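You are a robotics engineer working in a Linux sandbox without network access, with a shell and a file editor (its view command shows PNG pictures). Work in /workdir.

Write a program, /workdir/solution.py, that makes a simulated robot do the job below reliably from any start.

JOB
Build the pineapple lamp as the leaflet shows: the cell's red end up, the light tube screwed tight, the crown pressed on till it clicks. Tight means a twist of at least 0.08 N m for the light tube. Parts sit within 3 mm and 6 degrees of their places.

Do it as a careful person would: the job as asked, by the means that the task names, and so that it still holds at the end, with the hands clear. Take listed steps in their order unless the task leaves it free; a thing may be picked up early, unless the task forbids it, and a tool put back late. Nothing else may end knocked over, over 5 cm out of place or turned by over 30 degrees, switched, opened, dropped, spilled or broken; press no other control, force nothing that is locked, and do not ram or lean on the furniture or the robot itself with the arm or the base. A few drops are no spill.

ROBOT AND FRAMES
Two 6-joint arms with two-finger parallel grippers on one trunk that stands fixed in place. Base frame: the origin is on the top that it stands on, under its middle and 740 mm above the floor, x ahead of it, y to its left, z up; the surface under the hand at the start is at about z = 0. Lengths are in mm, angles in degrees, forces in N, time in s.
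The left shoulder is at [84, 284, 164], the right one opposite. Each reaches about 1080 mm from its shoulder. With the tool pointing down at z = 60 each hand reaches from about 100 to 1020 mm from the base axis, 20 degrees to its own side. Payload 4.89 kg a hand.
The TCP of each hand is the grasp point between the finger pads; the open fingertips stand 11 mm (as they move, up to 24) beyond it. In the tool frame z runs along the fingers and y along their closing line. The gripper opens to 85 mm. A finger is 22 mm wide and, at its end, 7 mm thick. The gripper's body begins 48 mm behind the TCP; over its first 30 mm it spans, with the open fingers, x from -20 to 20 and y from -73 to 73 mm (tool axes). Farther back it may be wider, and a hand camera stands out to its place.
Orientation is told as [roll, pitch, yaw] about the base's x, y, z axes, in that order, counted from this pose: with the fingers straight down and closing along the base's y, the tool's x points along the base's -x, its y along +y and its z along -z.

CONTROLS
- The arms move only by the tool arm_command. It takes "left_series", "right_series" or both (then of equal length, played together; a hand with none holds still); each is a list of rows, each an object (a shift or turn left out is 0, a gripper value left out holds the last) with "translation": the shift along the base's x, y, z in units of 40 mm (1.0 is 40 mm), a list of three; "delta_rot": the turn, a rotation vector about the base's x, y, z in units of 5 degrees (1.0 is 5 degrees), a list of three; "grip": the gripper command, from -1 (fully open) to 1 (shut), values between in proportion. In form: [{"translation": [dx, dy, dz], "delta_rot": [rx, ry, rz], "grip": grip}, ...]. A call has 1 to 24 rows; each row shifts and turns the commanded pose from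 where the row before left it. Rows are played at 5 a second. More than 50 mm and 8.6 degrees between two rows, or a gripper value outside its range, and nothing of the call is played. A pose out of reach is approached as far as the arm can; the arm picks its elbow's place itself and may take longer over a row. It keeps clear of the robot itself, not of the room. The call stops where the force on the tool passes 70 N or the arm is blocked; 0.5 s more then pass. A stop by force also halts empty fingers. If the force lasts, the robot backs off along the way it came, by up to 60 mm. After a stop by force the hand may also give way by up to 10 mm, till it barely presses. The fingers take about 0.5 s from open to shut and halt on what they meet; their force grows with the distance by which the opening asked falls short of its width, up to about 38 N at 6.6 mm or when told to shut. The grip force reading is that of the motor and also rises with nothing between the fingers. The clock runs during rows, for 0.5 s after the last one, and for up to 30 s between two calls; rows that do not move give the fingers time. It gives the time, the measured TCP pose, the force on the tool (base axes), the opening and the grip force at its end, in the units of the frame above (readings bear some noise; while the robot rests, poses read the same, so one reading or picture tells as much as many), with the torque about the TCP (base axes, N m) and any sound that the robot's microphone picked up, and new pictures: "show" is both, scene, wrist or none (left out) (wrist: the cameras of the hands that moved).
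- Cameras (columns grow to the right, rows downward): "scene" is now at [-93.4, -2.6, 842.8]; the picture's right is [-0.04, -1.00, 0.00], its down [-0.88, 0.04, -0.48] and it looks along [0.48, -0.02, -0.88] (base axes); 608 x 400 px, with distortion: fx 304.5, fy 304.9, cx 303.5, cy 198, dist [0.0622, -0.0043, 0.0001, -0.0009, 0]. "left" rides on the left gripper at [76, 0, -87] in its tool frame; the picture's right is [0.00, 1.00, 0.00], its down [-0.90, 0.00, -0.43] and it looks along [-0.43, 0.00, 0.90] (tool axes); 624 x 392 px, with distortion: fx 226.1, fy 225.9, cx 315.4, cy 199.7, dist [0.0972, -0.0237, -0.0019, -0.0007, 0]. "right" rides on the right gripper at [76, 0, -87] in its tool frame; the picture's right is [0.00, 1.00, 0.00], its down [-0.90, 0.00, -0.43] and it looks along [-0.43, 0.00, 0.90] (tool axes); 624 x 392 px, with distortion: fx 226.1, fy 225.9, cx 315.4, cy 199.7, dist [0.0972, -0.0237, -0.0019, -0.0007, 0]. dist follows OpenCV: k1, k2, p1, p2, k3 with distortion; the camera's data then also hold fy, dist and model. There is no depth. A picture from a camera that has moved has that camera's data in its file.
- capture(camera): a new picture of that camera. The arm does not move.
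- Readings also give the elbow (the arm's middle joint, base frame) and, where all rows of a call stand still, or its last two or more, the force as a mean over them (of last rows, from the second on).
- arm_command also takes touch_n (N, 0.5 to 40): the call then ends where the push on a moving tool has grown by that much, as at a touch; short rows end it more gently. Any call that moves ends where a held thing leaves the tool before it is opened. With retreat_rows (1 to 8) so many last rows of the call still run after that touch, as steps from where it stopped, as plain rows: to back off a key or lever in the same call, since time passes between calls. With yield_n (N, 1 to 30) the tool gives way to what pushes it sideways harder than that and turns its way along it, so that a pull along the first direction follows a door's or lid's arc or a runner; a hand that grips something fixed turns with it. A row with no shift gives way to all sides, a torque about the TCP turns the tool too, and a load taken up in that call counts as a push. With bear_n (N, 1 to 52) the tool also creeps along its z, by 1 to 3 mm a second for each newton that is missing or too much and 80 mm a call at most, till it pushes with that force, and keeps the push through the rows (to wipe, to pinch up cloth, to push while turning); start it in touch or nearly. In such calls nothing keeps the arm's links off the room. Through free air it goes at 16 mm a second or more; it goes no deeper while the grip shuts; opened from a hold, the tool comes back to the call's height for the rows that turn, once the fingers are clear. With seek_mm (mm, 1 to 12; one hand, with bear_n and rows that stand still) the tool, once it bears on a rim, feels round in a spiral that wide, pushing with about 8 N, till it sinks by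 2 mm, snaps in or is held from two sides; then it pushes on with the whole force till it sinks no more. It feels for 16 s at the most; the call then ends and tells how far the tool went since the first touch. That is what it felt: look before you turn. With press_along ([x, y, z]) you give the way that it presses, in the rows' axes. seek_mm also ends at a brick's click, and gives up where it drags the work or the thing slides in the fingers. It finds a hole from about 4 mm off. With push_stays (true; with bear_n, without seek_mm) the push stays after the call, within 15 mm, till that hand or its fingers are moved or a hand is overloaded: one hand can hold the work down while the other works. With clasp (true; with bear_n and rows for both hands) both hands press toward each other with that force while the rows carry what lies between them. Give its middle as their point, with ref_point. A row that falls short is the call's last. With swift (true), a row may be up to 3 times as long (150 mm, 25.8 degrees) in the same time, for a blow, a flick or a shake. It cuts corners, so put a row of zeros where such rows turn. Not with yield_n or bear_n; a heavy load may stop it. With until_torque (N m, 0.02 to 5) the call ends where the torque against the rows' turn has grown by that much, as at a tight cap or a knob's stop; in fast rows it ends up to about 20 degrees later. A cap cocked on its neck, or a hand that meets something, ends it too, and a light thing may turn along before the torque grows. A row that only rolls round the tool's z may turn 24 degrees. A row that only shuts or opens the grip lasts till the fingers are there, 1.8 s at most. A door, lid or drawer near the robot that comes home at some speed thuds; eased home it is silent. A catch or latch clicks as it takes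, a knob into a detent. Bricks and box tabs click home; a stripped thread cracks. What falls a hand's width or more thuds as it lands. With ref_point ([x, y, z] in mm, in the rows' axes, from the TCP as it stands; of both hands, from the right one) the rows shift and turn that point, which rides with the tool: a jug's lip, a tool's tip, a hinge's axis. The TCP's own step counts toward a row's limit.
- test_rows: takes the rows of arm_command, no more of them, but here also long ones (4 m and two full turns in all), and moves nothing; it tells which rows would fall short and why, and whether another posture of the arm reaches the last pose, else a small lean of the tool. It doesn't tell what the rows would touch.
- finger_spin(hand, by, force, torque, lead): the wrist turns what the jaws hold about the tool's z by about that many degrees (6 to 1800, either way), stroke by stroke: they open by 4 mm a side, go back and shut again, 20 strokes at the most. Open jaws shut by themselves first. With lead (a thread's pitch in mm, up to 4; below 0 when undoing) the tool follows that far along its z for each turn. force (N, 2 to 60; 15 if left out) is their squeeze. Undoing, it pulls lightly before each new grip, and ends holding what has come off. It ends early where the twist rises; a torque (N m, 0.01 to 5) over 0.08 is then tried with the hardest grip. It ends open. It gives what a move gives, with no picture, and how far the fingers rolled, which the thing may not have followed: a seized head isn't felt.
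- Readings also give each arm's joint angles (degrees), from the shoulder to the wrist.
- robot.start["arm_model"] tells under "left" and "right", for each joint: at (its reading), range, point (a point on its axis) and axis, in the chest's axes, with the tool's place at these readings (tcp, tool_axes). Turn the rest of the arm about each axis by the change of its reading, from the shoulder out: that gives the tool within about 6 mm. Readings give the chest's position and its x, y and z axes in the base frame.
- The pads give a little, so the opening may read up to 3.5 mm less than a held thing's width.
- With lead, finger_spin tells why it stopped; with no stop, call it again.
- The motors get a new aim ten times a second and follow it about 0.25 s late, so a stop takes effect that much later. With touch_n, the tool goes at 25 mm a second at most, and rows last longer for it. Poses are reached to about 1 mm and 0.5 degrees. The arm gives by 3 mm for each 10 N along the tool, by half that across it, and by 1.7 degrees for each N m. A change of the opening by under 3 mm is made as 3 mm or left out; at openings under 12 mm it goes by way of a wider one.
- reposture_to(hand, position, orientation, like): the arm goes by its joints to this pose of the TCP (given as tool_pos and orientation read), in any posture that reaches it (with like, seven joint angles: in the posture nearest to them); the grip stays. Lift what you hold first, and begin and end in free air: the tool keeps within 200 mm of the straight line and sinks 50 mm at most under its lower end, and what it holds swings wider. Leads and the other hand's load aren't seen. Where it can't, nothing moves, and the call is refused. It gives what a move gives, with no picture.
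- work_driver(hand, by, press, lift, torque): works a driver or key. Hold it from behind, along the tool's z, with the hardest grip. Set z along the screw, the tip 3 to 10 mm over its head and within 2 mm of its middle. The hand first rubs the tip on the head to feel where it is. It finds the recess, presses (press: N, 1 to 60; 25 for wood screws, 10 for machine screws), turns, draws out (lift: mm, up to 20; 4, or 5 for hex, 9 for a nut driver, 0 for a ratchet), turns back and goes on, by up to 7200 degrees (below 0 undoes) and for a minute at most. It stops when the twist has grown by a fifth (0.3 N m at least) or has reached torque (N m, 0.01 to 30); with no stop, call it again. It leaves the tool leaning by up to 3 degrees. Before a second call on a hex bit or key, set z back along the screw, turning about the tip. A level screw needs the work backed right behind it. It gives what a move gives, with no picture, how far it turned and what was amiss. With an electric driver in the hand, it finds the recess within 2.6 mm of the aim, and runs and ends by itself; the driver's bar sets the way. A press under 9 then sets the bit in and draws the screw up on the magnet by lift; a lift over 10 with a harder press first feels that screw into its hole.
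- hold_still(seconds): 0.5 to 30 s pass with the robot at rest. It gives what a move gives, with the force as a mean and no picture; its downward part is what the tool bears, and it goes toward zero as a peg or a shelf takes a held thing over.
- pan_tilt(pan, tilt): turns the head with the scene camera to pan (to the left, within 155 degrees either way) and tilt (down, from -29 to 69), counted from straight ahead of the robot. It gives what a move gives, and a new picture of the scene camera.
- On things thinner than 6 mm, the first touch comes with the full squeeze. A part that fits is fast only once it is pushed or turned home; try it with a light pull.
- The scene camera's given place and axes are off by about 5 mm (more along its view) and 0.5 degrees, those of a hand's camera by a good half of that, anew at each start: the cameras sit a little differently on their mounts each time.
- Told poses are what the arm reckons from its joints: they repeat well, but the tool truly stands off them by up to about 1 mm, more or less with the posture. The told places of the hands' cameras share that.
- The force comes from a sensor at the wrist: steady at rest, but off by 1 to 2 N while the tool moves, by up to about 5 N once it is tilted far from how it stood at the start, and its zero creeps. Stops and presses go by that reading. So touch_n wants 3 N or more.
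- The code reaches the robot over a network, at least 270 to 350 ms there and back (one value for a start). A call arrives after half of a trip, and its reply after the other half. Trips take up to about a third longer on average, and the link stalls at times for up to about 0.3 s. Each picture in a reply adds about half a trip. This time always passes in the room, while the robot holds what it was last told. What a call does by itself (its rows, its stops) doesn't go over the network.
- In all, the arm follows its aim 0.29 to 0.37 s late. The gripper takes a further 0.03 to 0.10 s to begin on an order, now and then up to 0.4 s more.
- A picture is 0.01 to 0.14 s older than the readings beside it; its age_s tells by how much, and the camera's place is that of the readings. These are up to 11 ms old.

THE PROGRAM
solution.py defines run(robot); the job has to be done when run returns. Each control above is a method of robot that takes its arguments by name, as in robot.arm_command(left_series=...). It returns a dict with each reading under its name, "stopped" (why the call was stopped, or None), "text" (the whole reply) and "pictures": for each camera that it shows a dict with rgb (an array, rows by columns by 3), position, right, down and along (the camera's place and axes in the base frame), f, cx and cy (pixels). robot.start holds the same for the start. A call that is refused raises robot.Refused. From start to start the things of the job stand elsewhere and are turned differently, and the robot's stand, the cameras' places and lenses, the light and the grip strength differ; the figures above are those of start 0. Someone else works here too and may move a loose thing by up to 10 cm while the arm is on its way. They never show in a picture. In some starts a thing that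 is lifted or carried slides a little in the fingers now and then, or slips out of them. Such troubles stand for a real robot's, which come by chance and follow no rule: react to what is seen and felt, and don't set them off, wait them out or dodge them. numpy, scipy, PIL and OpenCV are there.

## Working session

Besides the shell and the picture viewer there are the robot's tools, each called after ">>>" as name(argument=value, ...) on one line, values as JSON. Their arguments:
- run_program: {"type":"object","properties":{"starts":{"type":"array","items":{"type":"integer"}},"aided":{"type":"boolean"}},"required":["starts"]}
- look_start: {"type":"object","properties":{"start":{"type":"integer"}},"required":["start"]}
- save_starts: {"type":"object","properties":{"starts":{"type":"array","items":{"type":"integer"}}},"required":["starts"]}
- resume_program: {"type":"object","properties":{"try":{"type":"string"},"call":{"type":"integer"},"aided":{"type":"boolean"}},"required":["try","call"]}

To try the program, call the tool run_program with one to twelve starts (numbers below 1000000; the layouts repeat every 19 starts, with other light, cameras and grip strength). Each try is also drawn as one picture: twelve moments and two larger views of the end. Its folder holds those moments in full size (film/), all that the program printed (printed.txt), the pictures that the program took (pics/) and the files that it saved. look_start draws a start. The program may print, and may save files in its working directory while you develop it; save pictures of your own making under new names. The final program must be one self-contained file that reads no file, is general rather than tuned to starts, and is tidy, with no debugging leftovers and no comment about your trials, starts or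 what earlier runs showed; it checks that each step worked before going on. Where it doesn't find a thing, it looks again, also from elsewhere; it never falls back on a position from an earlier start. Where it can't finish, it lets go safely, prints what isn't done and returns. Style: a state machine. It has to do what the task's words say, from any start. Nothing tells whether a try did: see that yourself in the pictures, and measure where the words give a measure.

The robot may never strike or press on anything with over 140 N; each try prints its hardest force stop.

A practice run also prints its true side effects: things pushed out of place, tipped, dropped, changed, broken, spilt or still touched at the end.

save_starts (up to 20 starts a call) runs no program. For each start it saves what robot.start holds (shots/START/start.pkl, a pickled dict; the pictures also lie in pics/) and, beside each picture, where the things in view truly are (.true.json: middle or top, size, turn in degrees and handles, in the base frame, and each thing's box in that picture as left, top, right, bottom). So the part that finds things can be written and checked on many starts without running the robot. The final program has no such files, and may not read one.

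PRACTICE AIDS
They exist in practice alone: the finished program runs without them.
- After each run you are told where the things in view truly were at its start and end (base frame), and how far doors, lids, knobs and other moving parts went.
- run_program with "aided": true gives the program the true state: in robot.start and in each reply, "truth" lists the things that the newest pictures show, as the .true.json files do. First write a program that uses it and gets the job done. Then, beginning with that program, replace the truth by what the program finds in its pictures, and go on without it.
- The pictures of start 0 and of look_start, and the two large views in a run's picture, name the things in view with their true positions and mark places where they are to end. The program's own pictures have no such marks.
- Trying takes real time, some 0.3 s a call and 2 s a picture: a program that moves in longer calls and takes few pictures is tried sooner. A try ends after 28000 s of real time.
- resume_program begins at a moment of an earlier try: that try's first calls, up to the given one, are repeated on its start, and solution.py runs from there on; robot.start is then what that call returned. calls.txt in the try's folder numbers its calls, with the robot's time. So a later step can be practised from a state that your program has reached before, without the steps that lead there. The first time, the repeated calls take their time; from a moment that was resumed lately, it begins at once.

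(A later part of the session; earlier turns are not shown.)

View /workdir/v/m0.png

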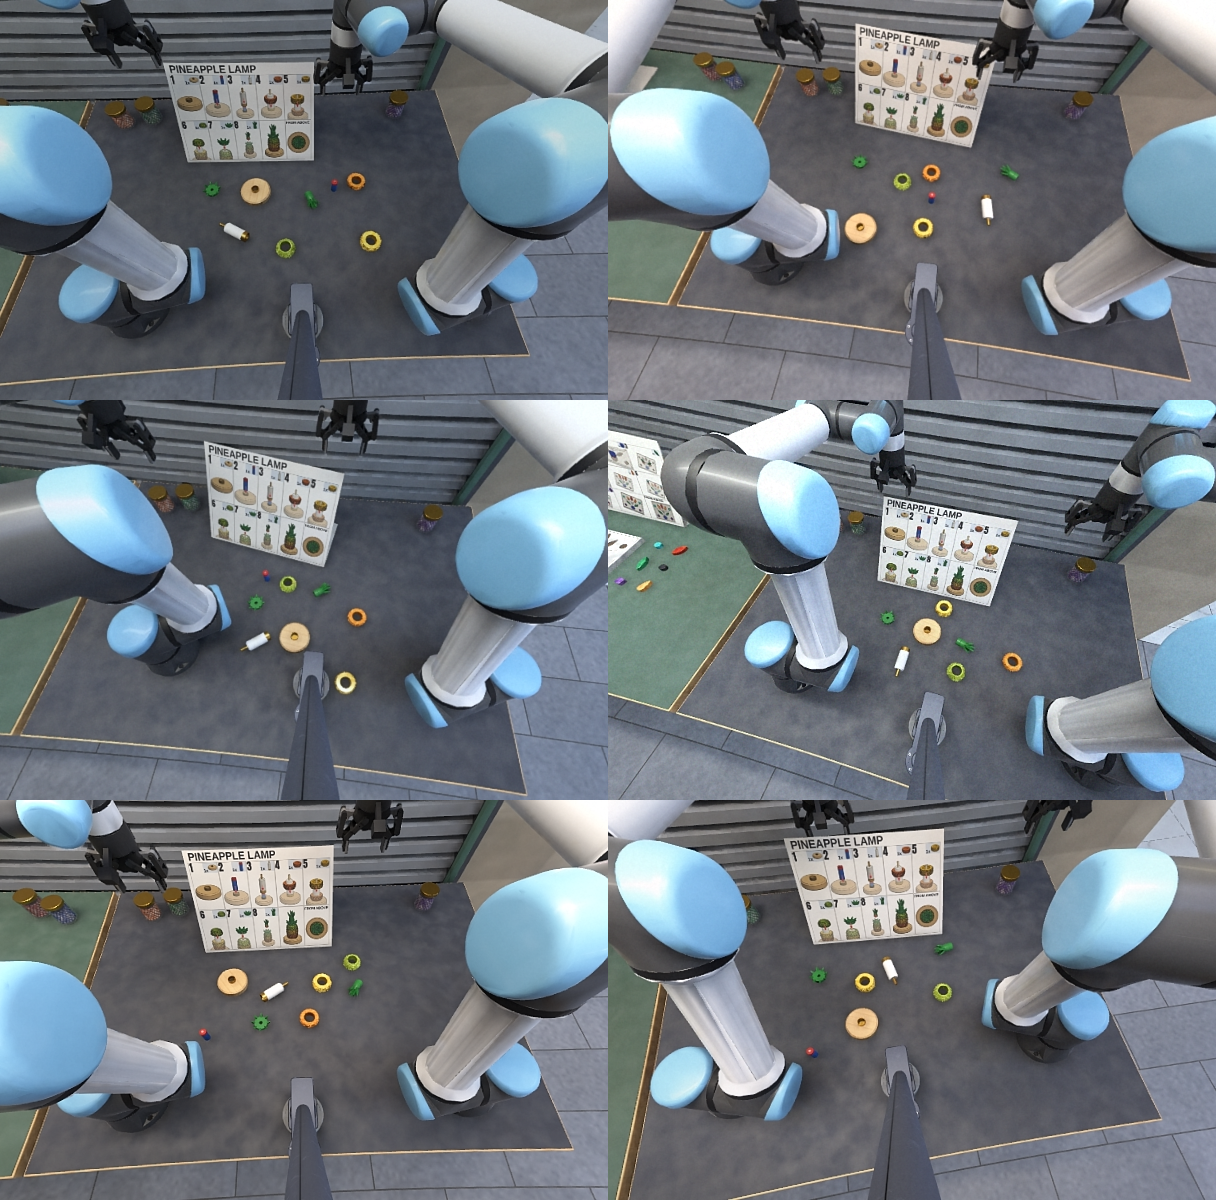

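View /workdir/v/m6.png

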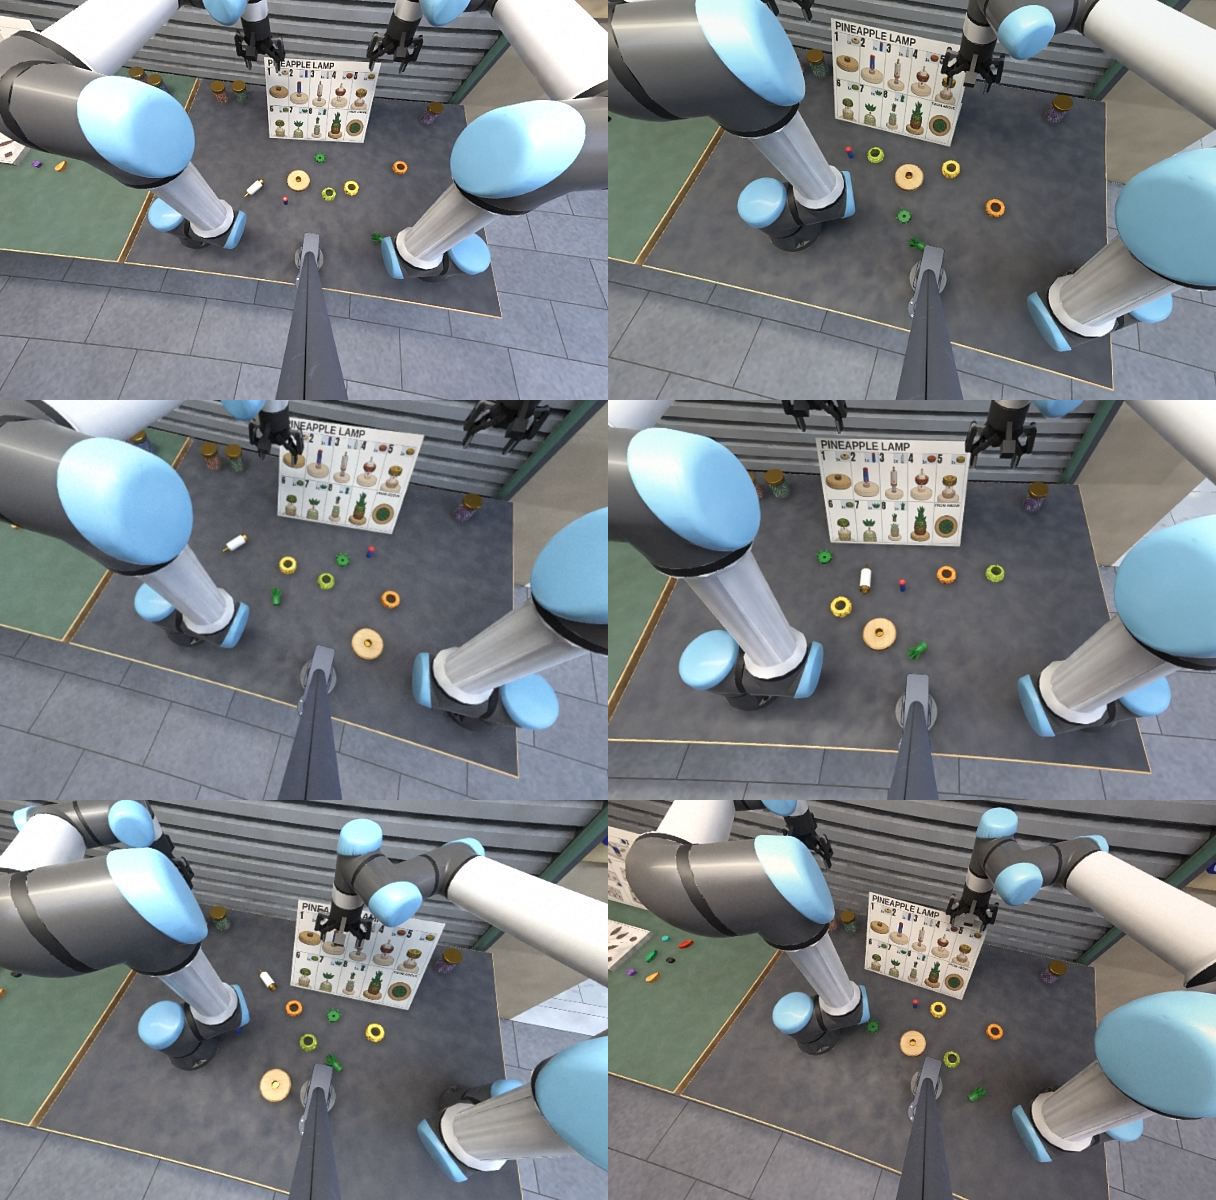

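View /workdir/v/m12.png

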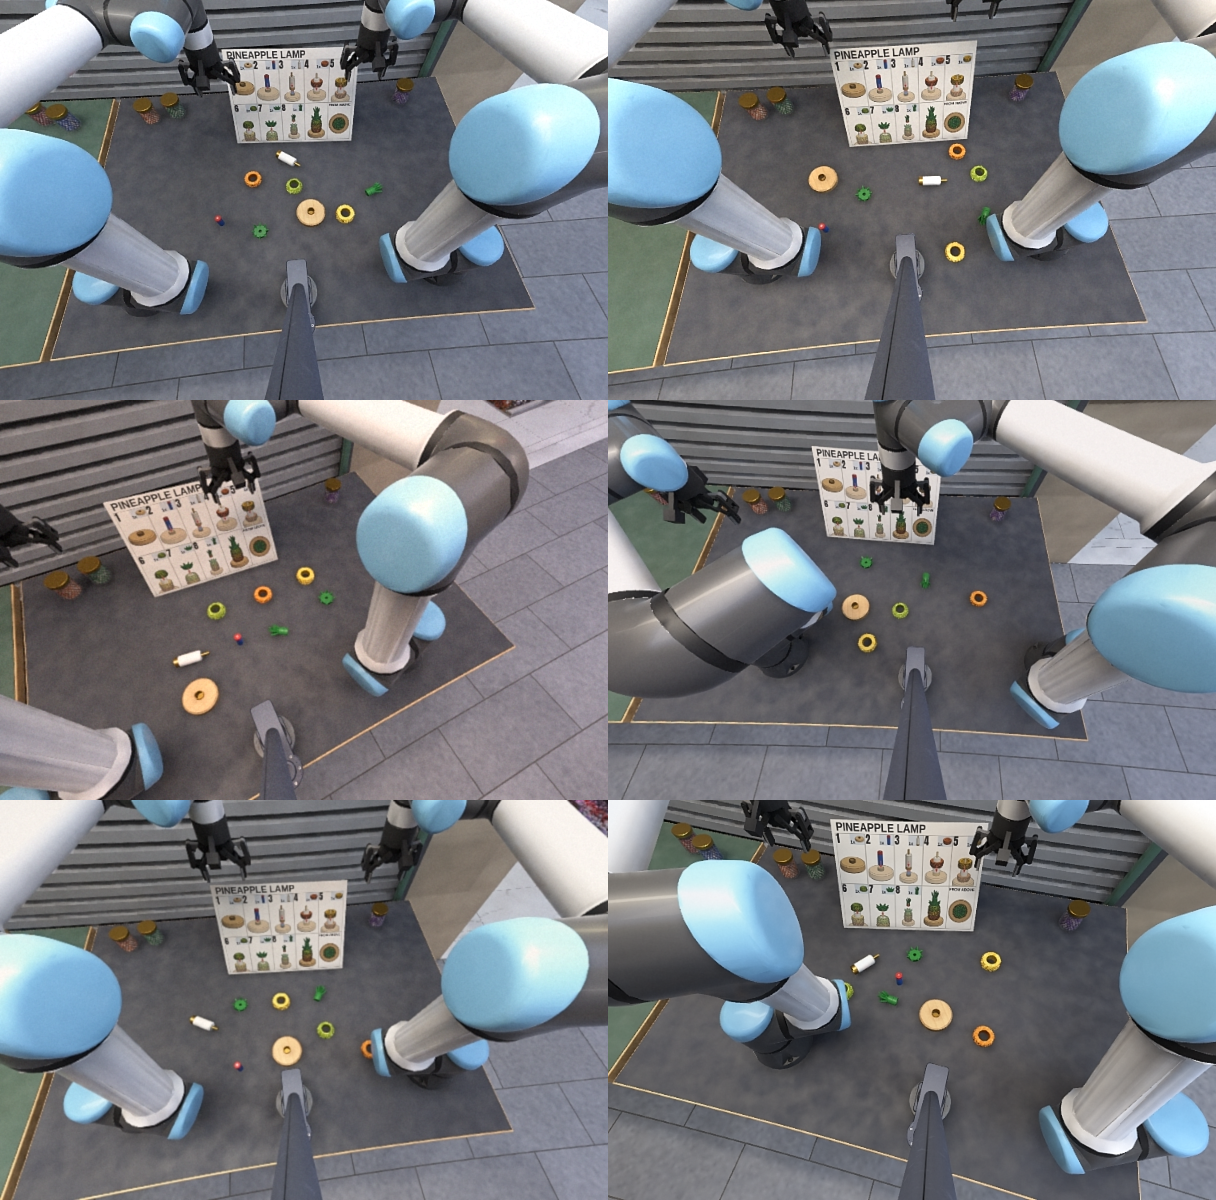

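```bash
cd /workdir; mkdir -p dev; cat > dev/lib0.py <<'EOF'
import numpy as np, cv2, pickle
from scipy.spatial.transform import Rotation as Rot
R0=np.diag([-1.,1,-1])
CAM=np.array([76.,0,-87])
def rot(ax,deg):
    ax=np.array({'x':[1,0,0],'y':[0,1,0],'z':[0,0,1]}[ax] if isinstance(ax,str) else ax,float)
    return Rot.from_rotvec(ax/np.linalg.norm(ax)*np.radians(deg)).as_matrix()
class Bot:
    def __init__(s,robot):
        s.r=robot; s.last=robot.start; s.truth={}; s.upd(robot.start); s.cmd={h:s.pose(h) for h in('left','right')}; s.n=0
    def upd(s,r):
        if 'left_tool_pos' in r: s.last=r
        t=r.get('truth')
        if t:
            for x in (t['things'] if isinstance(t,dict) else t): s.truth[x['name']]=x
        return r
    def pose(s,h):
        return np.array(s.last[h+'_tool_pos']), Rot.from_euler('xyz',s.last[h+'_orientation'],degrees=True).as_matrix()@R0
    def rows(s,h,p,R,step=45,turn=8,grip=None):
        p0,Ra=s.pose(h)
        d=np.array(p)-p0; w=np.degrees(Rot.from_matrix(R@Ra.T).as_rotvec())
        n=max(1,int(np.ceil(np.linalg.norm(d)/step)),int(np.ceil(np.linalg.norm(w)/turn)))
        row={'translation':(d/n/40).tolist(),'delta_rot':(w/n/5).tolist()}
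        if grip is not None: row['grip']=grip
        return [row]*n
    def move(s,h,p,R=None,step=45,turn=8,grip=None,**kw):
        if R is None: R=s.pose(h)[1]
        rows=s.rows(h,p,R,step,turn,grip)
        for i in range(0,len(rows),24):
            r=s.upd(s.r.arm_command(**{h+'_series':rows[i:i+24]},**kw))
            if r['stopped']: break
        q,Q=s.pose(h)
        print('move',h,np.round(p,1),'err',np.round(q-p,1),np.round(np.degrees(Rot.from_matrix(Q@R.T).as_rotvec()),1),r['stopped'],r[h+'_joint angles'],r[h+'_contact_force'],r['time_s'])
        return r
    def grip(s,h,mm,**kw):
        r=s.upd(s.r.arm_command(**{h+'_series':[{'grip':1-2*mm/85}]},**kw))
        print('grip',mm,r[h+'_opening'],r[h+'_grip_force'],r['stopped'],r[h+'_contact_force'])
        return r
    def cap(s,c,tag=''):
        r=s.upd(s.r.capture(camera=c))
        pickle.dump((r,s.last|{'pictures':None}),open(f'cap{s.n:03d}_{tag}.pkl','wb')); s.n+=1
        return r
EOF
cat dev/lib0.py > solution.py; cat >> solution.py <<'EOF'
def run(robot):
    b=Bot(robot)
    print(robot.start.get('truth'))
    h='left'
    b.move('right',[450,-450,350],R0)
    r=b.move(h,[400,300,340],R0)
    print(r['text']); print({k:v for k,v in r.items() if k!='text'})
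    R=rot('y',-37)@R0
    n=np.array([-.89,0,.45])
    for z,ys in((175,(310,230,150,70,-10)),(70,(-10,70,150,230,310))):
        for y in ys:
            c=np.array([507+z*135/265,y,z])+n*160
            b.move(h,c-R@CAM,R)
            r=b.cap(h,'leaf')
    print(r['text']); print({k:v for k,v in r.items() if k not in('text','pictures')})
    b.move(h,[400,300,250],R0)
    print(robot.test_rows(left_series=[{'translation':[-10,-5,-5]}]))
    print(robot.test_rows(left_series=[{'translation':[-5,-5,-5]},{'translation':[-3,-2,0]},{'translation':[-1,0,0]},{'translation':[-1,0,0]}]))
    for name in ('leaf collar','lamp foot','light tube','green crystal ring','leaf crown','lamp cell','orange crystal ring','yellow crystal ring'):
        c=np.array(b.truth[name]['centre'])
        R=rot('y',25.5)@R0
        b.move(h,c+[0,0,175]-R@CAM,R); b.cap(h,name)
        b.move(h,c+[0,0,55],R0); b.cap(h,name)
        b.move(h,c+[0,0,100],R0)
EOF
```

```text
(no output)
```

>>> run_program(starts=[0], aided=true)

```text
start 0: the program ran to its end; ended at 76 s after 65 calls; force stops 0; side effects: none; picture: runs/002_start0/film.png
truly, at the start (base frame, mm): lamp foot middle [384.0, 133.0, 17.0], turned -9.0 degrees; lamp cell middle [388.0, -114.0, 25.0], turned 85.0 degrees; orange crystal ring middle [405.0, -186.0, 12.0], turned -75.0 degrees; yellow crystal ring middle [205.0, -203.0, 12.0], turned 139.0 degrees; green crystal ring middle [196.0, 42.0, 12.0], turned 53.0 degrees; leaf collar middle [400.0, 272.0, 10.0], turned -31.0 degrees; light tube middle [255.0, 195.0, 15.0], turned 60.0 degrees; leaf crown middle [344.0, -40.0, 15.0], turned -71.0 degrees; leaflet middle [603.0, 151.0, 133.0], turned -92.0 degrees; sealed bead pot middle [700.0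, -360.0, 39.0], turned -90.0 degrees; sealed bead pot middle [710.0, 510.0, 39.0], turned -90.0 degrees; sealed bead pot middle [690.0, 600.0, 39.0], turned -90.0 degrees
truly, at the end (base frame, mm): lamp foot middle [384.0, 133.0, 17.0], turned -9.0 degrees; lamp cell middle [388.0, -114.0, 25.0], turned 85.0 degrees; orange crystal ring middle [405.0, -186.0, 12.0], turned -75.0 degrees; yellow crystal ring middle [205.0, -203.0, 12.0], turned 139.0 degrees; green crystal ring middle [196.0, 42.0, 12.0], turned 53.0 degrees; leaf collar middle [400.0, 272.0, 10.0], turned -31.0 degrees; light tube middle [255.0, 195.0, 15.0], turned 60.0 degrees; leaf crown middle [344.0, -40.0, 15.0], turned -71.0 degrees; sealed bead pot middle [700.0, -360.0, 39.0], turned -90.0 degrees
] [-0.1, -0.1, -0.5] 42.2
move left [286.1 195.   78.8] err [ 0.1 -0.4  0.4] [-0.2  0.1  0.1] None [14.6, -2.2, 0.0, 131.7, 104.6, 83.6, 13.2] [0.1, -0.1, 0.7] 43.9
move left [255. 195.  70.] err [ 0.1  0.6 -0.1] [ 0.  -0.1  0. ] None [22.2, -18.0, 0.0, 148.8, 130.9, 90.0, 22.2] [-0.2, 0.2, 0.5] 46.1
move left [255. 195. 115.] err [ 0.1  0.2 -0.5] [-0.1 -0.1 -0. ] None [22.3, -24.3, 0.0, 144.1, 119.9, 90.0, 22.3] [-0.4, 0.4, -0.3] 48.0
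move left [227.1  42.   75.8] err [ 0.2 -0.7 -0.3] [ 0.3  0.  -0.1] None [37.8, 7.7, 0.0, 123.1, 109.9, 75.0, 35.0] [-0.4, -0.2, 0.6] 49.7
move left [196.  42.  67.] err [0.2 0.2 0.7] [-0.4  0.1  0. ] None [50.5, 0.3, 0.0, 135.2, 135.8, 89.7, 50.5] [-0.5, 0.1, 0.3] 51.9
move left [196.  42. 112.] err [ 0.1  0.2 -0.8] [0.  0.1 0. ] None [50.7, -4.8, 0.0, 131.4, 126.5, 89.9, 50.6] [-0.4, 0.2, -0.4] 53.5
move left [375.1 -40.   78.8] err [0.1 0.1 0.1] [ 0.3  0.2 -0.3] None [35.3, 26.1, 0.0, 96.7, 101.1, 75.9, 32.3] [-0.7, 0.4, 0.7] 55.4
move left [344. -40.  70.] err [0.  0.2 1.1] [-0.2 -0.   0.1] None [43.8, 17.3, 0.0, 113.6, 131.0, 89.8, 43.9] [0.3, 0.1, 0.1] 57.6
move left [344. -40. 115.] err [-0.6  0.5 -0.8] [ 0.2 -0.3  0.1] None [44.1, 13.6, 0.0, 110.7, 124.3, 90.4, 44.2] [-0.2, 0.4, 0.3] 59.2
move left [ 419.1 -114.    88.8] err [ 0.4 -0.6 -0.8] [ 0.2  0.2 -0.3] None [38.2, 35.7, 0.0, 79.5, 94.4, 74.7, 35.2] [-0.6, 0.1, 0.7] 61.0
move left [ 388. -114.   80.] err [-0.5  0.2  0.5] [-0.5 -0.   0.1] None [46.0, 26.2, 0.0, 98.5, 125.1, 89.7, 46.1] [-0.3, -0.1, 0.2] 63.2
move left [ 388. -114.  125.] err [0.4 0.3 0. ] [0.  0.  0.1] None [46.1, 23.2, 0.0, 95.3, 118.6, 90.0, 46.2] [-0.5, -0.1, 0.0] 64.8
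move left [ 436.1 -186.    75.8] err [-0.2 -0.5 -0.4] [ 0.2  0.1 -0.2] None [41.7, 45.1, 0.0, 65.1, 90.4, 73.5, 38.6] [-1.0, 0.2, 0.6] 66.5
move left [ 405. -186.   67.] err [ 0.3 -0.3  1. ] [-0.4 -0.1 -0. ] None [49.2, 35.4, 0.0, 85.4, 121.2, 89.8, 49.2] [-0.2, 0.0, 0.5] 68.7
move left [ 405. -186.  112.] err [ 0.   0.2 -0.9] [ 0.1 -0.2  0. ] None [49.3, 32.8, 0.0, 82.6, 115.4, 90.2, 49.3] [-0.4, 0.0, -0.1] 70.4
move left [ 236.1 -203.    75.8] err [-0.2 -0.1  0.8] [ 0.4  0.  -0.2] None [54.6, 33.7, 0.0, 86.2, 104.1, 69.7, 51.7] [-0.3, -0.2, 0.7] 72.1
move left [ 205. -203.   67.] err [15.5 -0.8  4.9] [-0.1 12.9 -0.1] None [59.3, 30.5, 0.0, 92.0, 115.9, 78.9, 58.6] [-0.4, -0.3, 0.4] 74.1
move left [ 205. -203.  112.] err [ 15.6  -0.7 -40.1] [ 0.  13.  -0.1] None [59.3, 30.5, 0.0, 92.0, 115.8, 78.9, 58.6] [-0.2, -0.2, 0.3] 75.7
```

```bash
cd /workdir; ls runs/002_start0 runs/002_start0/pics; cut -c1-1500 runs/002_start0/printed.txt | head -80; head -20 runs/002_start0/calls.txt
```

```text
runs/002_start0:
calls.txt
cap000_leaf.pkl
cap001_leaf.pkl
cap002_leaf.pkl
cap003_leaf.pkl
cap004_leaf.pkl
cap005_leaf.pkl
cap006_leaf.pkl
cap007_leaf.pkl
cap008_leaf.pkl
cap009_leaf.pkl
cap010_leaf collar.pkl
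cap011_leaf collar.pkl
cap012_lamp foot.pkl
cap013_lamp foot.pkl
cap014_light tube.pkl
cap015_light tube.pkl
cap016_green crystal ring.pkl
cap017_green crystal ring.pkl
cap018_leaf crown.pkl
cap019_leaf crown.pkl
cap020_lamp cell.pkl
cap021_lamp cell.pkl
cap022_orange crystal ring.pkl
cap023_orange crystal ring.pkl
cap024_yellow crystal ring.pkl
cap025_yellow crystal ring.pkl
film
film.png
pics
printed.txt
solution.py

runs/002_start0/pics:
000_left.json
000_left.png
000_right.json
000_right.png
000_scene.json
000_scene.png
005_left.json
005_left.png
007_left.json
007_left.png
009_left.json
009_left.png
012_left.json
012_left.png
014_left.json
014_left.png
016_left.json
016_left.png
019_left.json
019_left.png
021_left.json
021_left.png
023_left.json
023_left.png
026_left.json
026_left.png
032_left.json
032_left.png
034_left.json
034_left.png
038_left.json
038_left.png
040_left.json
040_left.png
044_left.json
044_left.png
046_left.json
046_left.png
050_left.json
050_left.png
052_left.json
052_left.png
056_left.json
056_left.png
058_left.json
058_left.png
062_left.json
062_left.png
064_left.json
064_left.png
068_left.json
068_left.png
070_left.json
070_left.png
074_left.json
074_left.png
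076_left.json
076_left.png
[{'name': 'lamp foot', 'centre': [384.0, 133.0, 17.0], 'size': [92.0, 92.0, 33.0], 'yaw': -9.0, 'tilt': 0, 'foot_top_z': [0.0, 33.0]}, {'name': 'lamp cell', 'centre': [388.0, -114.0, 25.0], 'size': [18.0, 18.0, 50.0], 'yaw': 85.0, 'tilt': 0, 'foot_top_z': [0.0, 50.0]}, {'name': 'orange crystal ring', 'centre': [405.0, -186.0, 12.0], 'size': [56.0, 56.0, 24.0], 'yaw': -75.0, 'tilt': 0, 'foot_top_z': [0.0, 24.0]}, {'name': 'yellow crystal ring', 'centre': [205.0, -203.0, 12.0], 'size': [58.0, 58.0, 24.0], 'yaw': 139.0, 'tilt': 0, 'foot_top_z': [0.0, 24.0]}, {'name': 'green crystal ring', 'centre': [196.0, 42.0, 12.0], 'size': [55.0, 55.0, 24.0], 'yaw': 53.0, 'tilt': 0, 'foot_top_z': [0.0, 24.0]}, {'name': 'leaf collar', 'centre': [400.0, 272.0, 10.0], 'size': [60.0, 60.0, 20.0], 'yaw': -31.0, 'tilt': 0, 'foot_top_z': [0.0, 20.0]}, {'name': 'light tube', 'centre': [255.0, 195.0, 15.0], 'size': [30.0, 30.0, 94.0], 'yaw': 60.0, 'tilt': 90, 'foot_top_z': [0.0, 31.0]}, {'name': 'leaf crown', 'centre': [344.0, -40.0, 15.0], 'size': [40.0, 35.0, 60.0], 'yaw': -71.0, 'tilt': 84, 'foot_top_z': [-6.0, 35.0]}, {'name': 'leaflet', 'centre': [603.0, 151.0, 133.0], 'size': [420.0, 193.0, 265.0], 'yaw': -92.0, 'tilt': 0, 'foot_top_z': [0.0, 265.0]}, {'name': 'sealed bead pot', 'centre': [700.0, -360.0, 39.0], 'size': [62.0, 62.0, 78.0], 'yaw': -90.0, 'tilt': 0, 'foot_top_z': [0.0, 78.0]}, {'name': 'sealed bead pot', 'centre': [710.0, 510.0, 39.0], 'size': [62.0, 62.0, 78.0], 'yaw': -90.0, 'ti
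move right [ 450 -450  350] err [-0.2 -0.1 -0.2] [ 0.2 -0.1  0. ] None [-24.7, -17.1, 0.0, 103.9, 86.9, 89.7, -24.7] [0.3, 0.1, -0.4] 2.4
move left [400 300 340] err [-0.2 -0.5  0.2] [ 0.1 -0.2  0. ] None [-2.2, -21.7, 0.0, 108.4, 86.8, 90.1, -2.3] [0.1, 0.0, 0.3] 4.3
time_s: 4.3
left_tool_pos: [399.8, 299.5, 340.2]
left_orientation: [0.1, -0.2, 0.0]
left_contact_force: [0.1, 0.0, 0.3]
left_ft_torque: [0.0, 0.03, 0.0]
left_opening: 85.1
left_grip_force: 0.0
left_joint angles: [-2.2, -21.7, 0.0, 108.4, 86.8, 90.1, -2.3]
left_elbow: [-97.0, 407.0, 559.0]
right_tool_pos: [450.2, -450.0, 349.8]
right_orientation: [0.0, 0.0, 0.0]
right_contact_force: [0.5, 0.6, -0.4]
right_ft_torque: [-0.1, 0.1, -0.01]
right_opening: 85.1
right_grip_force: 0.0
right_joint angles: [-24.5, -16.9, 0.0, 103.8, 86.9, 90.0, -24.5]
right_elbow: [-49.9, -362.0, 571.0]
left joints allow a turn about the tool's z of: [170.0, -170.0]
chest position: [-0.1, 0.1, 163.9]
chest axes: [[1.0, 0.0001, 0.0], [-0.0001, 1.0, 0.0], [0.0, 0.0, 1.0]]
head pan, tilt: [-2.3, 61.4]
{'stopped': None, 'time_s': 4.3, 'left_tool_pos': [399.8, 299.5, 340.2], 'left_orientation': [0.1, -0.2, 0.0], 'left_contact_force': [0.1, 0.0, 0.3], 'left_ft_torque': [0.0, 0.03, 0.0], 'left_opening': 85.1, 'left_grip_force': 0.0, 'left_joint angles': [-2.2, -21.7, 0.0, 108.4, 86.8, 90.1, -2.3], 'left_elbow': [-97.0, 407.0, 559.0], 'right_tool_pos': [450.2, -450.0, 349.8], 'right_orientation': [0.0, 0.0, 0.0], 'right_contact_force': [0.5, 0.6, -0.4], 'right_ft_torque': [-0.1, 0.1, -0.01], 'right_opening': 85.1, 'right_grip_force': 0.0, 'right_joint angles': [-24.5, -16.9, 0.0, 103.8, 86.9, 90.0, -24.5], 'right_elbow': [-49.9, -362.0, 571.0], "left joints allow a turn about the tool's z of": [170.0, -170.0], 'chest position': [-0.1, 0.1, 163.9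], 'chest axes': [[1.0, 0.0001, 0.0], [-0.0001, 1.0, 0.0], [0.0, 0.0, 1.0]], 'head pan, tilt': [-2.3, 61.4], 'truth': [{'name': 'lamp foot', 'centre': [384.0, 133.0, 17.0], 'size': [92.0, 92.0, 33.0], 'yaw': -9.0, 'tilt': 0, 'foot_top_z': [0.0, 33.0]}, {'name': 'lamp cell', 'centre': [388.0, -114.0, 25.0], 'size': [18.0, 18.0, 50.0], 'yaw': 85.0, 'tilt': 0, 'foot_top_z': [0.0, 50.0]}, {'name': 'orange crystal ring', 'centre': [405.0, -186.0, 12.0], 'size': [56.0, 56.0, 24.0], 'yaw': -75.0, 'tilt': 0, 'foot_top_z': [0.0, 24.0]}, {'name': 'yellow crystal ring', 'centre': [205.0, -203.0, 12.0], 'size': [58.0, 58.0, 24.0], 'yaw': 139.0, 'tilt': 0, 'foot_top_z': [0.0, 24.0]}, {'name': 'green crystal ring', 'centre': [196.0, 42.0, 12.0], 'size
move left [566.8 310.  223.3] err [0.1 0.4 0.2] [-0.   0.2  0.1] None [-3.9, -6.0, 0.0, 131.8, 162.5, 87.8, -3.0] [0.2, -0.1, -0.1] 6.3
move left [566.8 230.  223.3] err [-0.  -0.4 -0.2] [0.2 0.1 0.2] None [8.8, -1.4, 0.0, 127.6, 162.8, 95.6, 7.1] [0.3, 0.3, -0.3] 8.1
move left [566.8 150.  223.3] err [ 0.2 -0.2  0.2] [ 0.2 -0.  -0.3] None [19.5, 4.2, 0.0, 121.5, 161.1, 101.6, 15.5] [0.0, 0.2, -0.3] 9.9
move left [566.8  70.  223.3] err [-0.4  0.4 -0.5] [-0.4 -0.  -0.3] None [28.4, 10.3, 0.0, 114.1, 158.1, 106.2, 23.3] [0.4, 0.5, -0.2] 11.8
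move left [566.8 -10.  223.3] err [-0.4 -0.4  0.1] [ 0.  -0.1  0.4] None [36.4, 17.3, 0.0, 104.3, 152.8, 111.2, 30.8] [0.5, 0.5, -0.2] 13.6
move left [513.3 -10.  118.3] err [0.6 0.5 0.1] [-0.1 -0.3 -0.2] None [39.7, 23.0, 0.0, 115.9, 169.3, 112.6, 33.3] [0.8, 0.5, -0.2] 15.7
move left [513.3  70.  118.3] err [-0.3  0.1  0.4] [-0.2  0.3 -0.2] None [31.8, 16.9, 0.0, 125.7, 175.1, 108.1, 26.3] [0.5, 0.0, 0.1] 17.6
move left [513.3 150.  118.3] err [ 0.4  0.3 -0.8] [ 0.1 -0.2  0.1] None [22.2, 12.0, 0.0, 134.5, 181.5, 103.3, 18.0] [0.2, 0.1, -0.8] 19.4
move left [513.3 230.  118.3] err [-0.  -0.6  0.5] [ 0.1  0.3 -0. ] None [10.0, 6.6, 0.0, 141.5, 184.4, 96.0, 8.0] [0.2, 0.0, -0.4] 21.2
move left [513.3 310.  118.3] err [-0.   0.1 -0.1] [ 0.1 -0.2 -0.1] None [-4.6, 2.5, 0.0, 147.0, 186.7, 87.2, -3.9] [1.1, 0.3, 0.0] 23.0
taken
{'stopped': None, 'taken': '', 'truth': [{'name': 'lamp foot', 'centre': [384.0, 133.0, 17.0], 'size': [92.0, 92.0, 33.0], 'yaw': -9.0, 'tilt': 0, 'foot_top_z': [0.0, 33.0]}, {'name': 'lamp cell', 'centre': [388.0, -114.0, 25.0], 'size': [18.0, 18.0, 50.0], 'yaw': 85.0, 'tilt': 0, 'foot_top_z': [0.0, 50.0]}, {'name': 'orange crystal ring', 'centre': [405.0, -186.0, 12.0], 'size': [56.0, 56.0, 24.0], 'yaw': -75.0, 'tilt': 0, 'foot_top_z': [0.0, 24.0]}, {'name': 'yellow crystal ring', 'centre': [205.0, -203.0, 12.0], 'size': [58.0, 58.0, 24.0], 'yaw': 139.0, 'tilt': 0, 'foot_top_z': [0.0, 24.0]}, {'name': 'green crystal ring', 'centre': [196.0, 42.0, 12.0], 'size': [55.0, 55.0, 24.0], 'yaw': 53.0, 'tilt': 0, 'foot_top_z': [0.0, 24.0]}, {'name': 'leaf collar', 'centre': [400.0, 272.0, 10.0], 'size': [60.0, 60.0, 20.0], 'yaw': -31.0, 'tilt': 0, 'foot_top_z': [0.0, 20.0]}, {'name': 'light tube', 'centre': [255.0, 195.0, 15.0], 'size': [30.0, 30.0, 94.0], 'yaw':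 60.0, 'tilt': 90, 'foot_top_z': [0.0, 31.0]}, {'name': 'leaf crown', 'centre': [344.0, -40.0, 15.0], 'size': [40.0, 35.0, 60.0], 'yaw': -71.0, 'tilt': 84, 'foot_top_z': [-6.0, 35.0]}, {'name': 'leaflet', 'centre': [603.0, 151.0, 133.0], 'size': [420.0, 193.0, 265.0], 'yaw': -92.0, 'tilt': 0, 'foot_top_z': [0.0, 265.0]}, {'name': 'sealed bead pot', 'centre': [710.0, 510.0, 39.0], 'size': [62.0, 62.0, 78.0], 'yaw': -90.0, 'tilt': 0, 'foot_top_z': [0.0, 78.0]}, {'name': 'sealed bead pot', 'centre': [690.0, 600.0, 39.0], 'size'
move left [400 300 250] err [ 0.4  0.4 -0.9] [0.4 0.1 0.3] None [-2.1, -20.6, 0.0, 120.9, 100.3, 90.4, -1.9] [-0.2, 0.2, 0.2] 26.2
{'stopped': None, 'text': "left hand would fall short: row 1 (row 1: the arm would meet the robot's body; short by 15.0 mm and 0.0 degrees; no clear posture reaches the last pose from here; it does with the tool turned by [-15.0, 0.0, 0.0] degrees about the base axes)", 'left hand would fall short': "row 1 (row 1: the arm would meet the robot's body; short by 15.0 mm and 0.0 degrees; no clear posture reaches the last pose from here; it does with the tool turned by [-15.0, 0.0, 0.0] degrees about the base axes)", 'truth': [{'name': 'lamp foot', 'centre': [384.0, 133.0, 17.0], 'size': [92.0, 92.0, 33.0], 'yaw': -9.0, 'tilt': 0, 'foot_top_z': [0.0, 33.0]}, {'name': 'lamp cell', 'centre': [388.0, -114.0, 25.0], 'size': [18.0, 18.0, 50.0], 'yaw': 85.0, 'tilt': 0, 'foot_top_z': [0.0, 50.0]}, {'name': 'orange crystal ring', 'centre': [405.0, -186.0, 12.0], 'size': [56.0, 56.0, 24.0], 'yaw': -75.0, 'tilt': 0, 'foot_top_z': [0.0, 24.0]}, {'name': 'yellow crystal ring', 'centre': [205.0, -203.0, 12.0], 'size': [58.0, 58.0, 24.0], 'yaw': 139.0, 'tilt': 0, 'foot_top_z': [0.0, 24.0]}, {'name': 'green crystal ring', 'centre': [196.0, 42.0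, 12.0], 'size': [55.0, 55.0, 24.0], 'yaw': 53.0, 'tilt': 0, 'foot_top_z': [0.0, 24.0]}, {'name': 'leaf collar', 'centre': [400.0, 272.0, 10.0], 'size': [60.0, 60.0, 20.0], 'yaw': -31.0, 'tilt': 0, 'foot_top_z': [0.0, 20.0]}, {'name': 'light tube', 'centre': [255.0, 195.0, 15.0], 'size': [30.0, 30.0, 94.0], 'yaw': 60.0, 'tilt': 90, 'foot_top_z': [0.0, 31.0
{'stopped': None, 'text': "left hand would fall short: row 2, 3, 4 (row 2: the arm would meet the robot's body; short by 16.0 mm and 0.0 degrees; no clear posture reaches the last pose from here)", 'left hand would fall short': "row 2, 3, 4 (row 2: the arm would meet the robot's body; short by 16.0 mm and 0.0 degrees; no clear posture reaches the last pose from here)", 'truth': [{'name': 'lamp foot', 'centre': [384.0, 133.0, 17.0], 'size': [92.0, 92.0, 33.0], 'yaw': -9.0, 'tilt': 0, 'foot_top_z': [0.0, 33.0]}, {'name': 'lamp cell', 'centre': [388.0, -114.0, 25.0], 'size': [18.0, 18.0, 50.0], 'yaw': 85.0, 'tilt': 0, 'foot_top_z': [0.0, 50.0]}, {'name': 'orange crystal ring', 'centre': [405.0, -186.0, 12.0], 'size': [56.0, 56.0, 24.0], 'yaw': -75.0, 'tilt': 0, 'foot_top_z': [0.0, 24.0]}, {'name': 'yellow crystal ring', 'centre': [205.0, -203.0, 12.0], 'size': [58.0, 58.0, 24.0], 'yaw': 139.0, 'tilt': 0, 'foot_top_z': [0.0, 24.0]}, {'name': 'green crystal ring', 'centre': [196.0, 42.0, 12.0], 'size': [55.0, 55.0, 24.0], 'yaw': 53.0, 'tilt': 0, 'foot_top_z': [0.0, 24.0]}, {'name': 'leaf collar', 'centre': [400.0, 272.0, 10.0], 'size': [60.0, 60.0, 20.0], 'yaw': -31.0, 'tilt': 0, 'foot_top_z': [0.0, 20.0]}, {'name': 'light tube', 'centre': [255.0, 195.0, 15.0], 'size': [30.0, 30.0, 94.0], 'yaw': 60.0, 'tilt': 90, 'foot_top_z': [0.0, 31.0]}, {'name': 'leaf crown', 'centre': [344.0, -40.0, 15.0], 'size': [40.0, 35.0, 60.0], 'yaw':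 -71.0, 'tilt': 84, 'foot_top_z': [-6.0, 35.0]}, {'na
move left [431.1 272.   73.8] err [-1.1  0.2  1. ] [-0.1 -0.1  0.2] None [1.6, 11.0, 0.0, 117.6, 103.3, 89.2, 1.6] [-0.6, -0.1, 0.8] 29.8
move left [400. 272.  65.] err [ 1.4 -0.3 -0.5] [-0.2  0.1 -0.2] None [2.2, -3.5, 0.0, 139.3, 135.8, 89.8, 2.0] [0.0, 0.4, 0.2] 32.9
move left [400. 272. 110.] err [-1.2 -0.1  0.5] [ 0.3 -0.  -0.2] None [2.6, -9.7, 0.0, 135.7, 126.0, 90.3, 2.4] [-0.2, -0.2, 0.0] 34.7
move left [415.1 133.   80.8] err [0.9 0.5 0.4] [ 0.  -0.1  0.5] None [17.5, 16.0, 0.0, 110.3, 101.9, 82.4, 16.3] [-0.2, 0.1, 0.9] 37.3
move left [384. 133.  72.] err [-0.8 -0.7 -0.6] [ 0.1 -0.  -0.1] None [23.7, 4.3, 0.0, 130.1, 134.3, 90.1, 23.6] [0.1, 0.1, 0.3] 40.4
move left [384. 133. 117.] err [0.2 0.5 0.3] [ 0.1 -0.  -0.1] None [23.5, -0.8, 0.0, 126.7, 125.9, 90.1, 23.4] [-0.1, -0.1, -0.5] 42.2
move left [286.1 195.   78.8] err [ 0.1 -0.4  0.4] [-0.2  0.1  0.1] None [14.6, -2.2, 0.0, 131.7, 104.6, 83.6, 13.2] [0.1, -0.1, 0.7] 43.9
move left [255. 195.  70.] err [ 0.1  0.6 -0.1] [ 0.  -0.1  0. ] None [22.2, -18.0, 0.0, 148.8, 130.9, 90.0, 22.2] [-0.2, 0.2, 0.5] 46.1
move left [255. 195. 115.] err [ 0.1  0.2 -0.5] [-0.1 -0.1 -0. ] None [22.3, -24.3, 0.0, 144.1, 119.9, 90.0, 22.3] [-0.4, 0.4, -0.3] 48.0
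move left [227.1  42.   75.8] err [ 0.2 -0.7 -0.3] [ 0.3  0.  -0.1] None [37.8, 7.7, 0.0, 123.1, 109.9, 75.0, 35.0] [-0.4, -0.2, 0.6] 49.7
move left [196.  42.  67.] err [0.2 0.2 0.7] [-0.4  0.1  0. ] None [50.5, 0.3, 0.0, 135.2, 135.8, 89.7, 50.5] [-0.5, 0.1, 0.3] 51.9
move left [196.  42. 112.] err [ 0.1  0.2 -0.8] [0.  0.1 0. ] None [50.7, -4.8, 0.0, 131.4, 126.5, 89.9, 50.6] [-0.4, 0.2, -0.4] 53.5
move left [375.1 -40.   78.8] err [0.1 0.1 0.1] [ 0.3  0.2 -0.3] None [35.3, 26.1, 0.0, 96.7, 101.1, 75.9, 32.3] [-0.7, 0.4, 0.7] 55.4
move left [344. -40.  70.] err [0.  0.2 1.1] [-0.2 -0.   0.1] None [43.8, 17.3, 0.0, 113.6, 131.0, 89.8, 43.9] [0.3, 0.1, 0.1] 57.6
move left [344. -40. 115.] err [-0.6  0.5 -0.8] [ 0.2 -0.3  0.1] None [44.1, 13.6, 0.0, 110.7, 124.3, 90.4, 44.2] [-0.2, 0.4, 0.3] 59.2
move left [ 419.1 -114.    88.8] err [ 0.4 -0.6 -0.8] [ 0.2  0.2 -0.3] None [38.2, 35.7, 0.0, 79.5, 94.4, 74.7, 35.2] [-0.6, 0.1, 0.7] 61.0
move left [ 388. -114.   80.] err [-0.5  0.2  0.5] [-0.5 -0.   0.1] None [46.0, 26.2, 0.0, 98.5, 125.1, 89.7, 46.1] [-0.3, -0.1, 0.2] 63.2
move left [ 388. -114.  125.] err [0.4 0.3 0. ] [0.  0.  0.1] None [46.1, 23.2, 0.0, 95.3, 118.6, 90.0, 46.2] [-0.5, -0.1, 0.0] 64.8
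move left [ 436.1 -186.    75.8] err [-0.2 -0.5 -0.4] [ 0.2  0.1 -0.2] None [41.7, 45.1, 0.0, 65.1, 90.4, 73.5, 38.6] [-1.0, 0.2, 0.6] 66.5
move left [ 405. -186.   67.] err [ 0.3 -0.3  1. ] [-0.4 -0.1 -0. ] None [49.2, 35.4, 0.0, 85.4, 121.2, 89.8, 49.2] [-0.2, 0.0, 0.5] 68.7
move left [ 405. -186.  112.] err [ 0.   0.2 -0.9] [ 0.1 -0.2  0. ] None [49.3, 32.8, 0.0, 82.6, 115.4, 90.2, 49.3] [-0.4, 0.0, -0.1] 70.4
move left [ 236.1 -203.    75.8] err [-0.2 -0.1  0.8] [ 0.4  0.  -0.2] None [54.6, 33.7, 0.0, 86.2, 104.1, 69.7, 51.7] [-0.3, -0.2, 0.7] 72.1
move left [ 205. -203.   67.] err [15.5 -0.8  4.9] [-0.1 12.9 -0.1] None [59.3, 30.5, 0.0, 92.0, 115.9, 78.9, 58.6] [-0.4, -0.3, 0.4] 74.1
move left [ 205. -203.  112.] err [ 15.6  -0.7 -40.1] [ 0.  13.  -0.1] None [59.3, 30.5, 0.0, 92.0, 115.8, 78.9, 58.6] [-0.2, -0.2, 0.3] 75.7
1 2.4 s arm_command
2 4.3 s arm_command
3 6.3 s arm_command
4 6.6 s capture
5 8.1 s arm_command
6 8.4 s capture
7 9.9 s arm_command
8 10.2 s capture
9 11.8 s arm_command
10 12.1 s capture
11 13.6 s arm_command
12 13.9 s capture
13 15.7 s arm_command
14 16.1 s capture
15 17.6 s arm_command
16 17.9 s capture
17 19.4 s arm_command
18 19.7 s capture
19 21.2 s arm_command
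20 21.5 s capture
```

View /workdir/runs/002_start0/film.png

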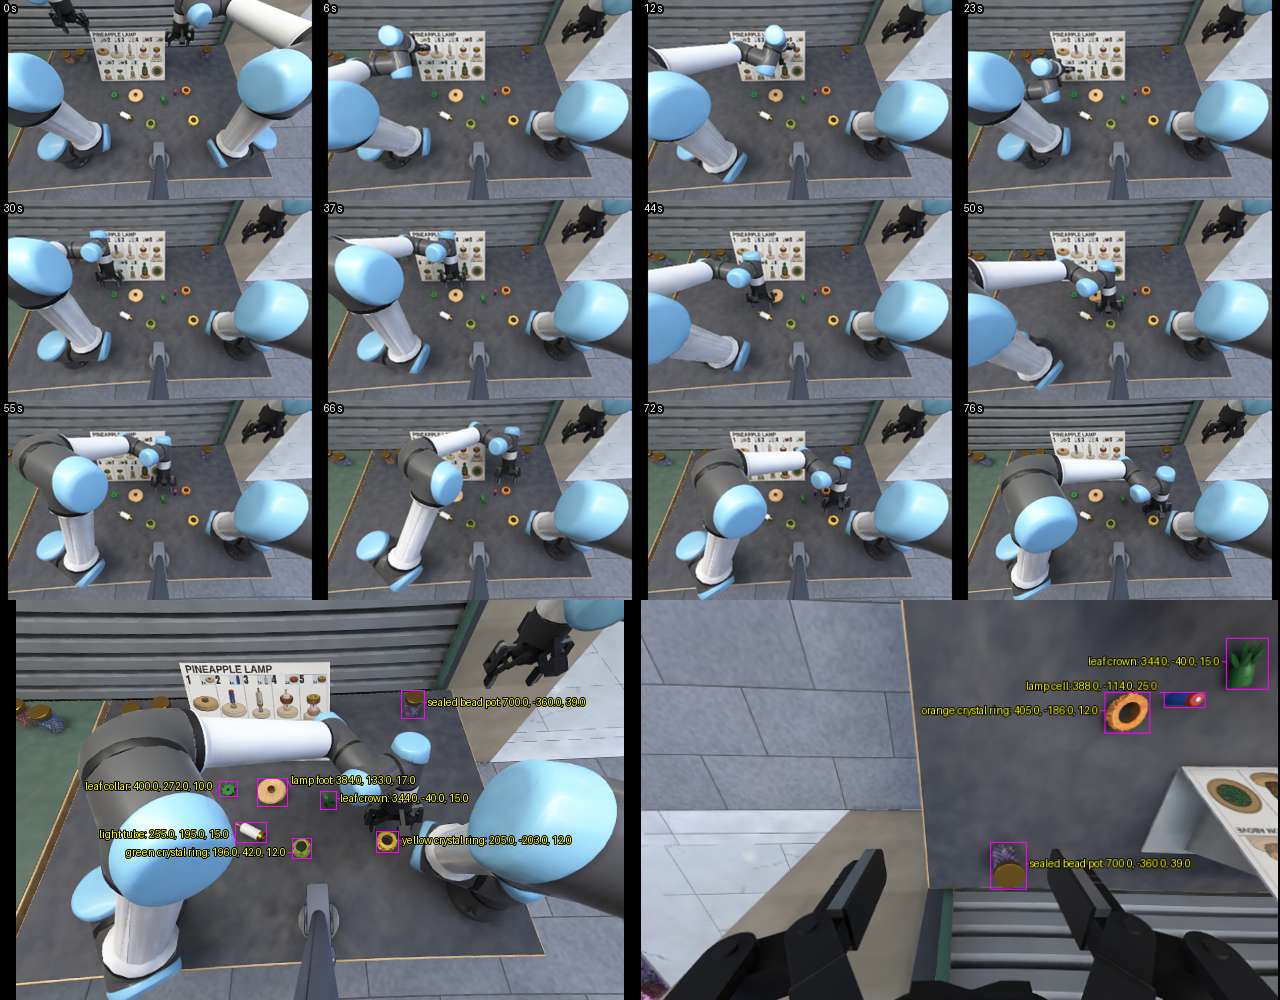

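```bash
cd /workdir; python3 -c "
import cv2,numpy as np
def L(n): return cv2.imread(f'runs/002_start0/pics/{n:03d}_left.png')[::-1,::-1]
a=[cv2.resize(L(n)[70:330,190:430],None,fx=2.5,fy=2.5,interpolation=cv2.INTER_CUBIC) for n in (5,7,9,12,14,26,23,21,19,16)]
a=[x[:,130:470] for x in a]
cv2.imwrite('v/leaf.png',np.vstack([np.hstack(a[:5]),np.hstack(a[5:])]))
a=[cv2.resize(L(n)[110:290,220:400],None,fx=2.4,fy=2.4,interpolation=cv2.INTER_CUBIC) for n in (32,34,38,40,44,46,50,52,56,58,62,64,68,70,74,76)]
cv2.imwrite('v/parts.png',np.vstack([np.hstack(a[i:i+4]) for i in range(0,16,4)]))
"
```

```text
(no output)
```

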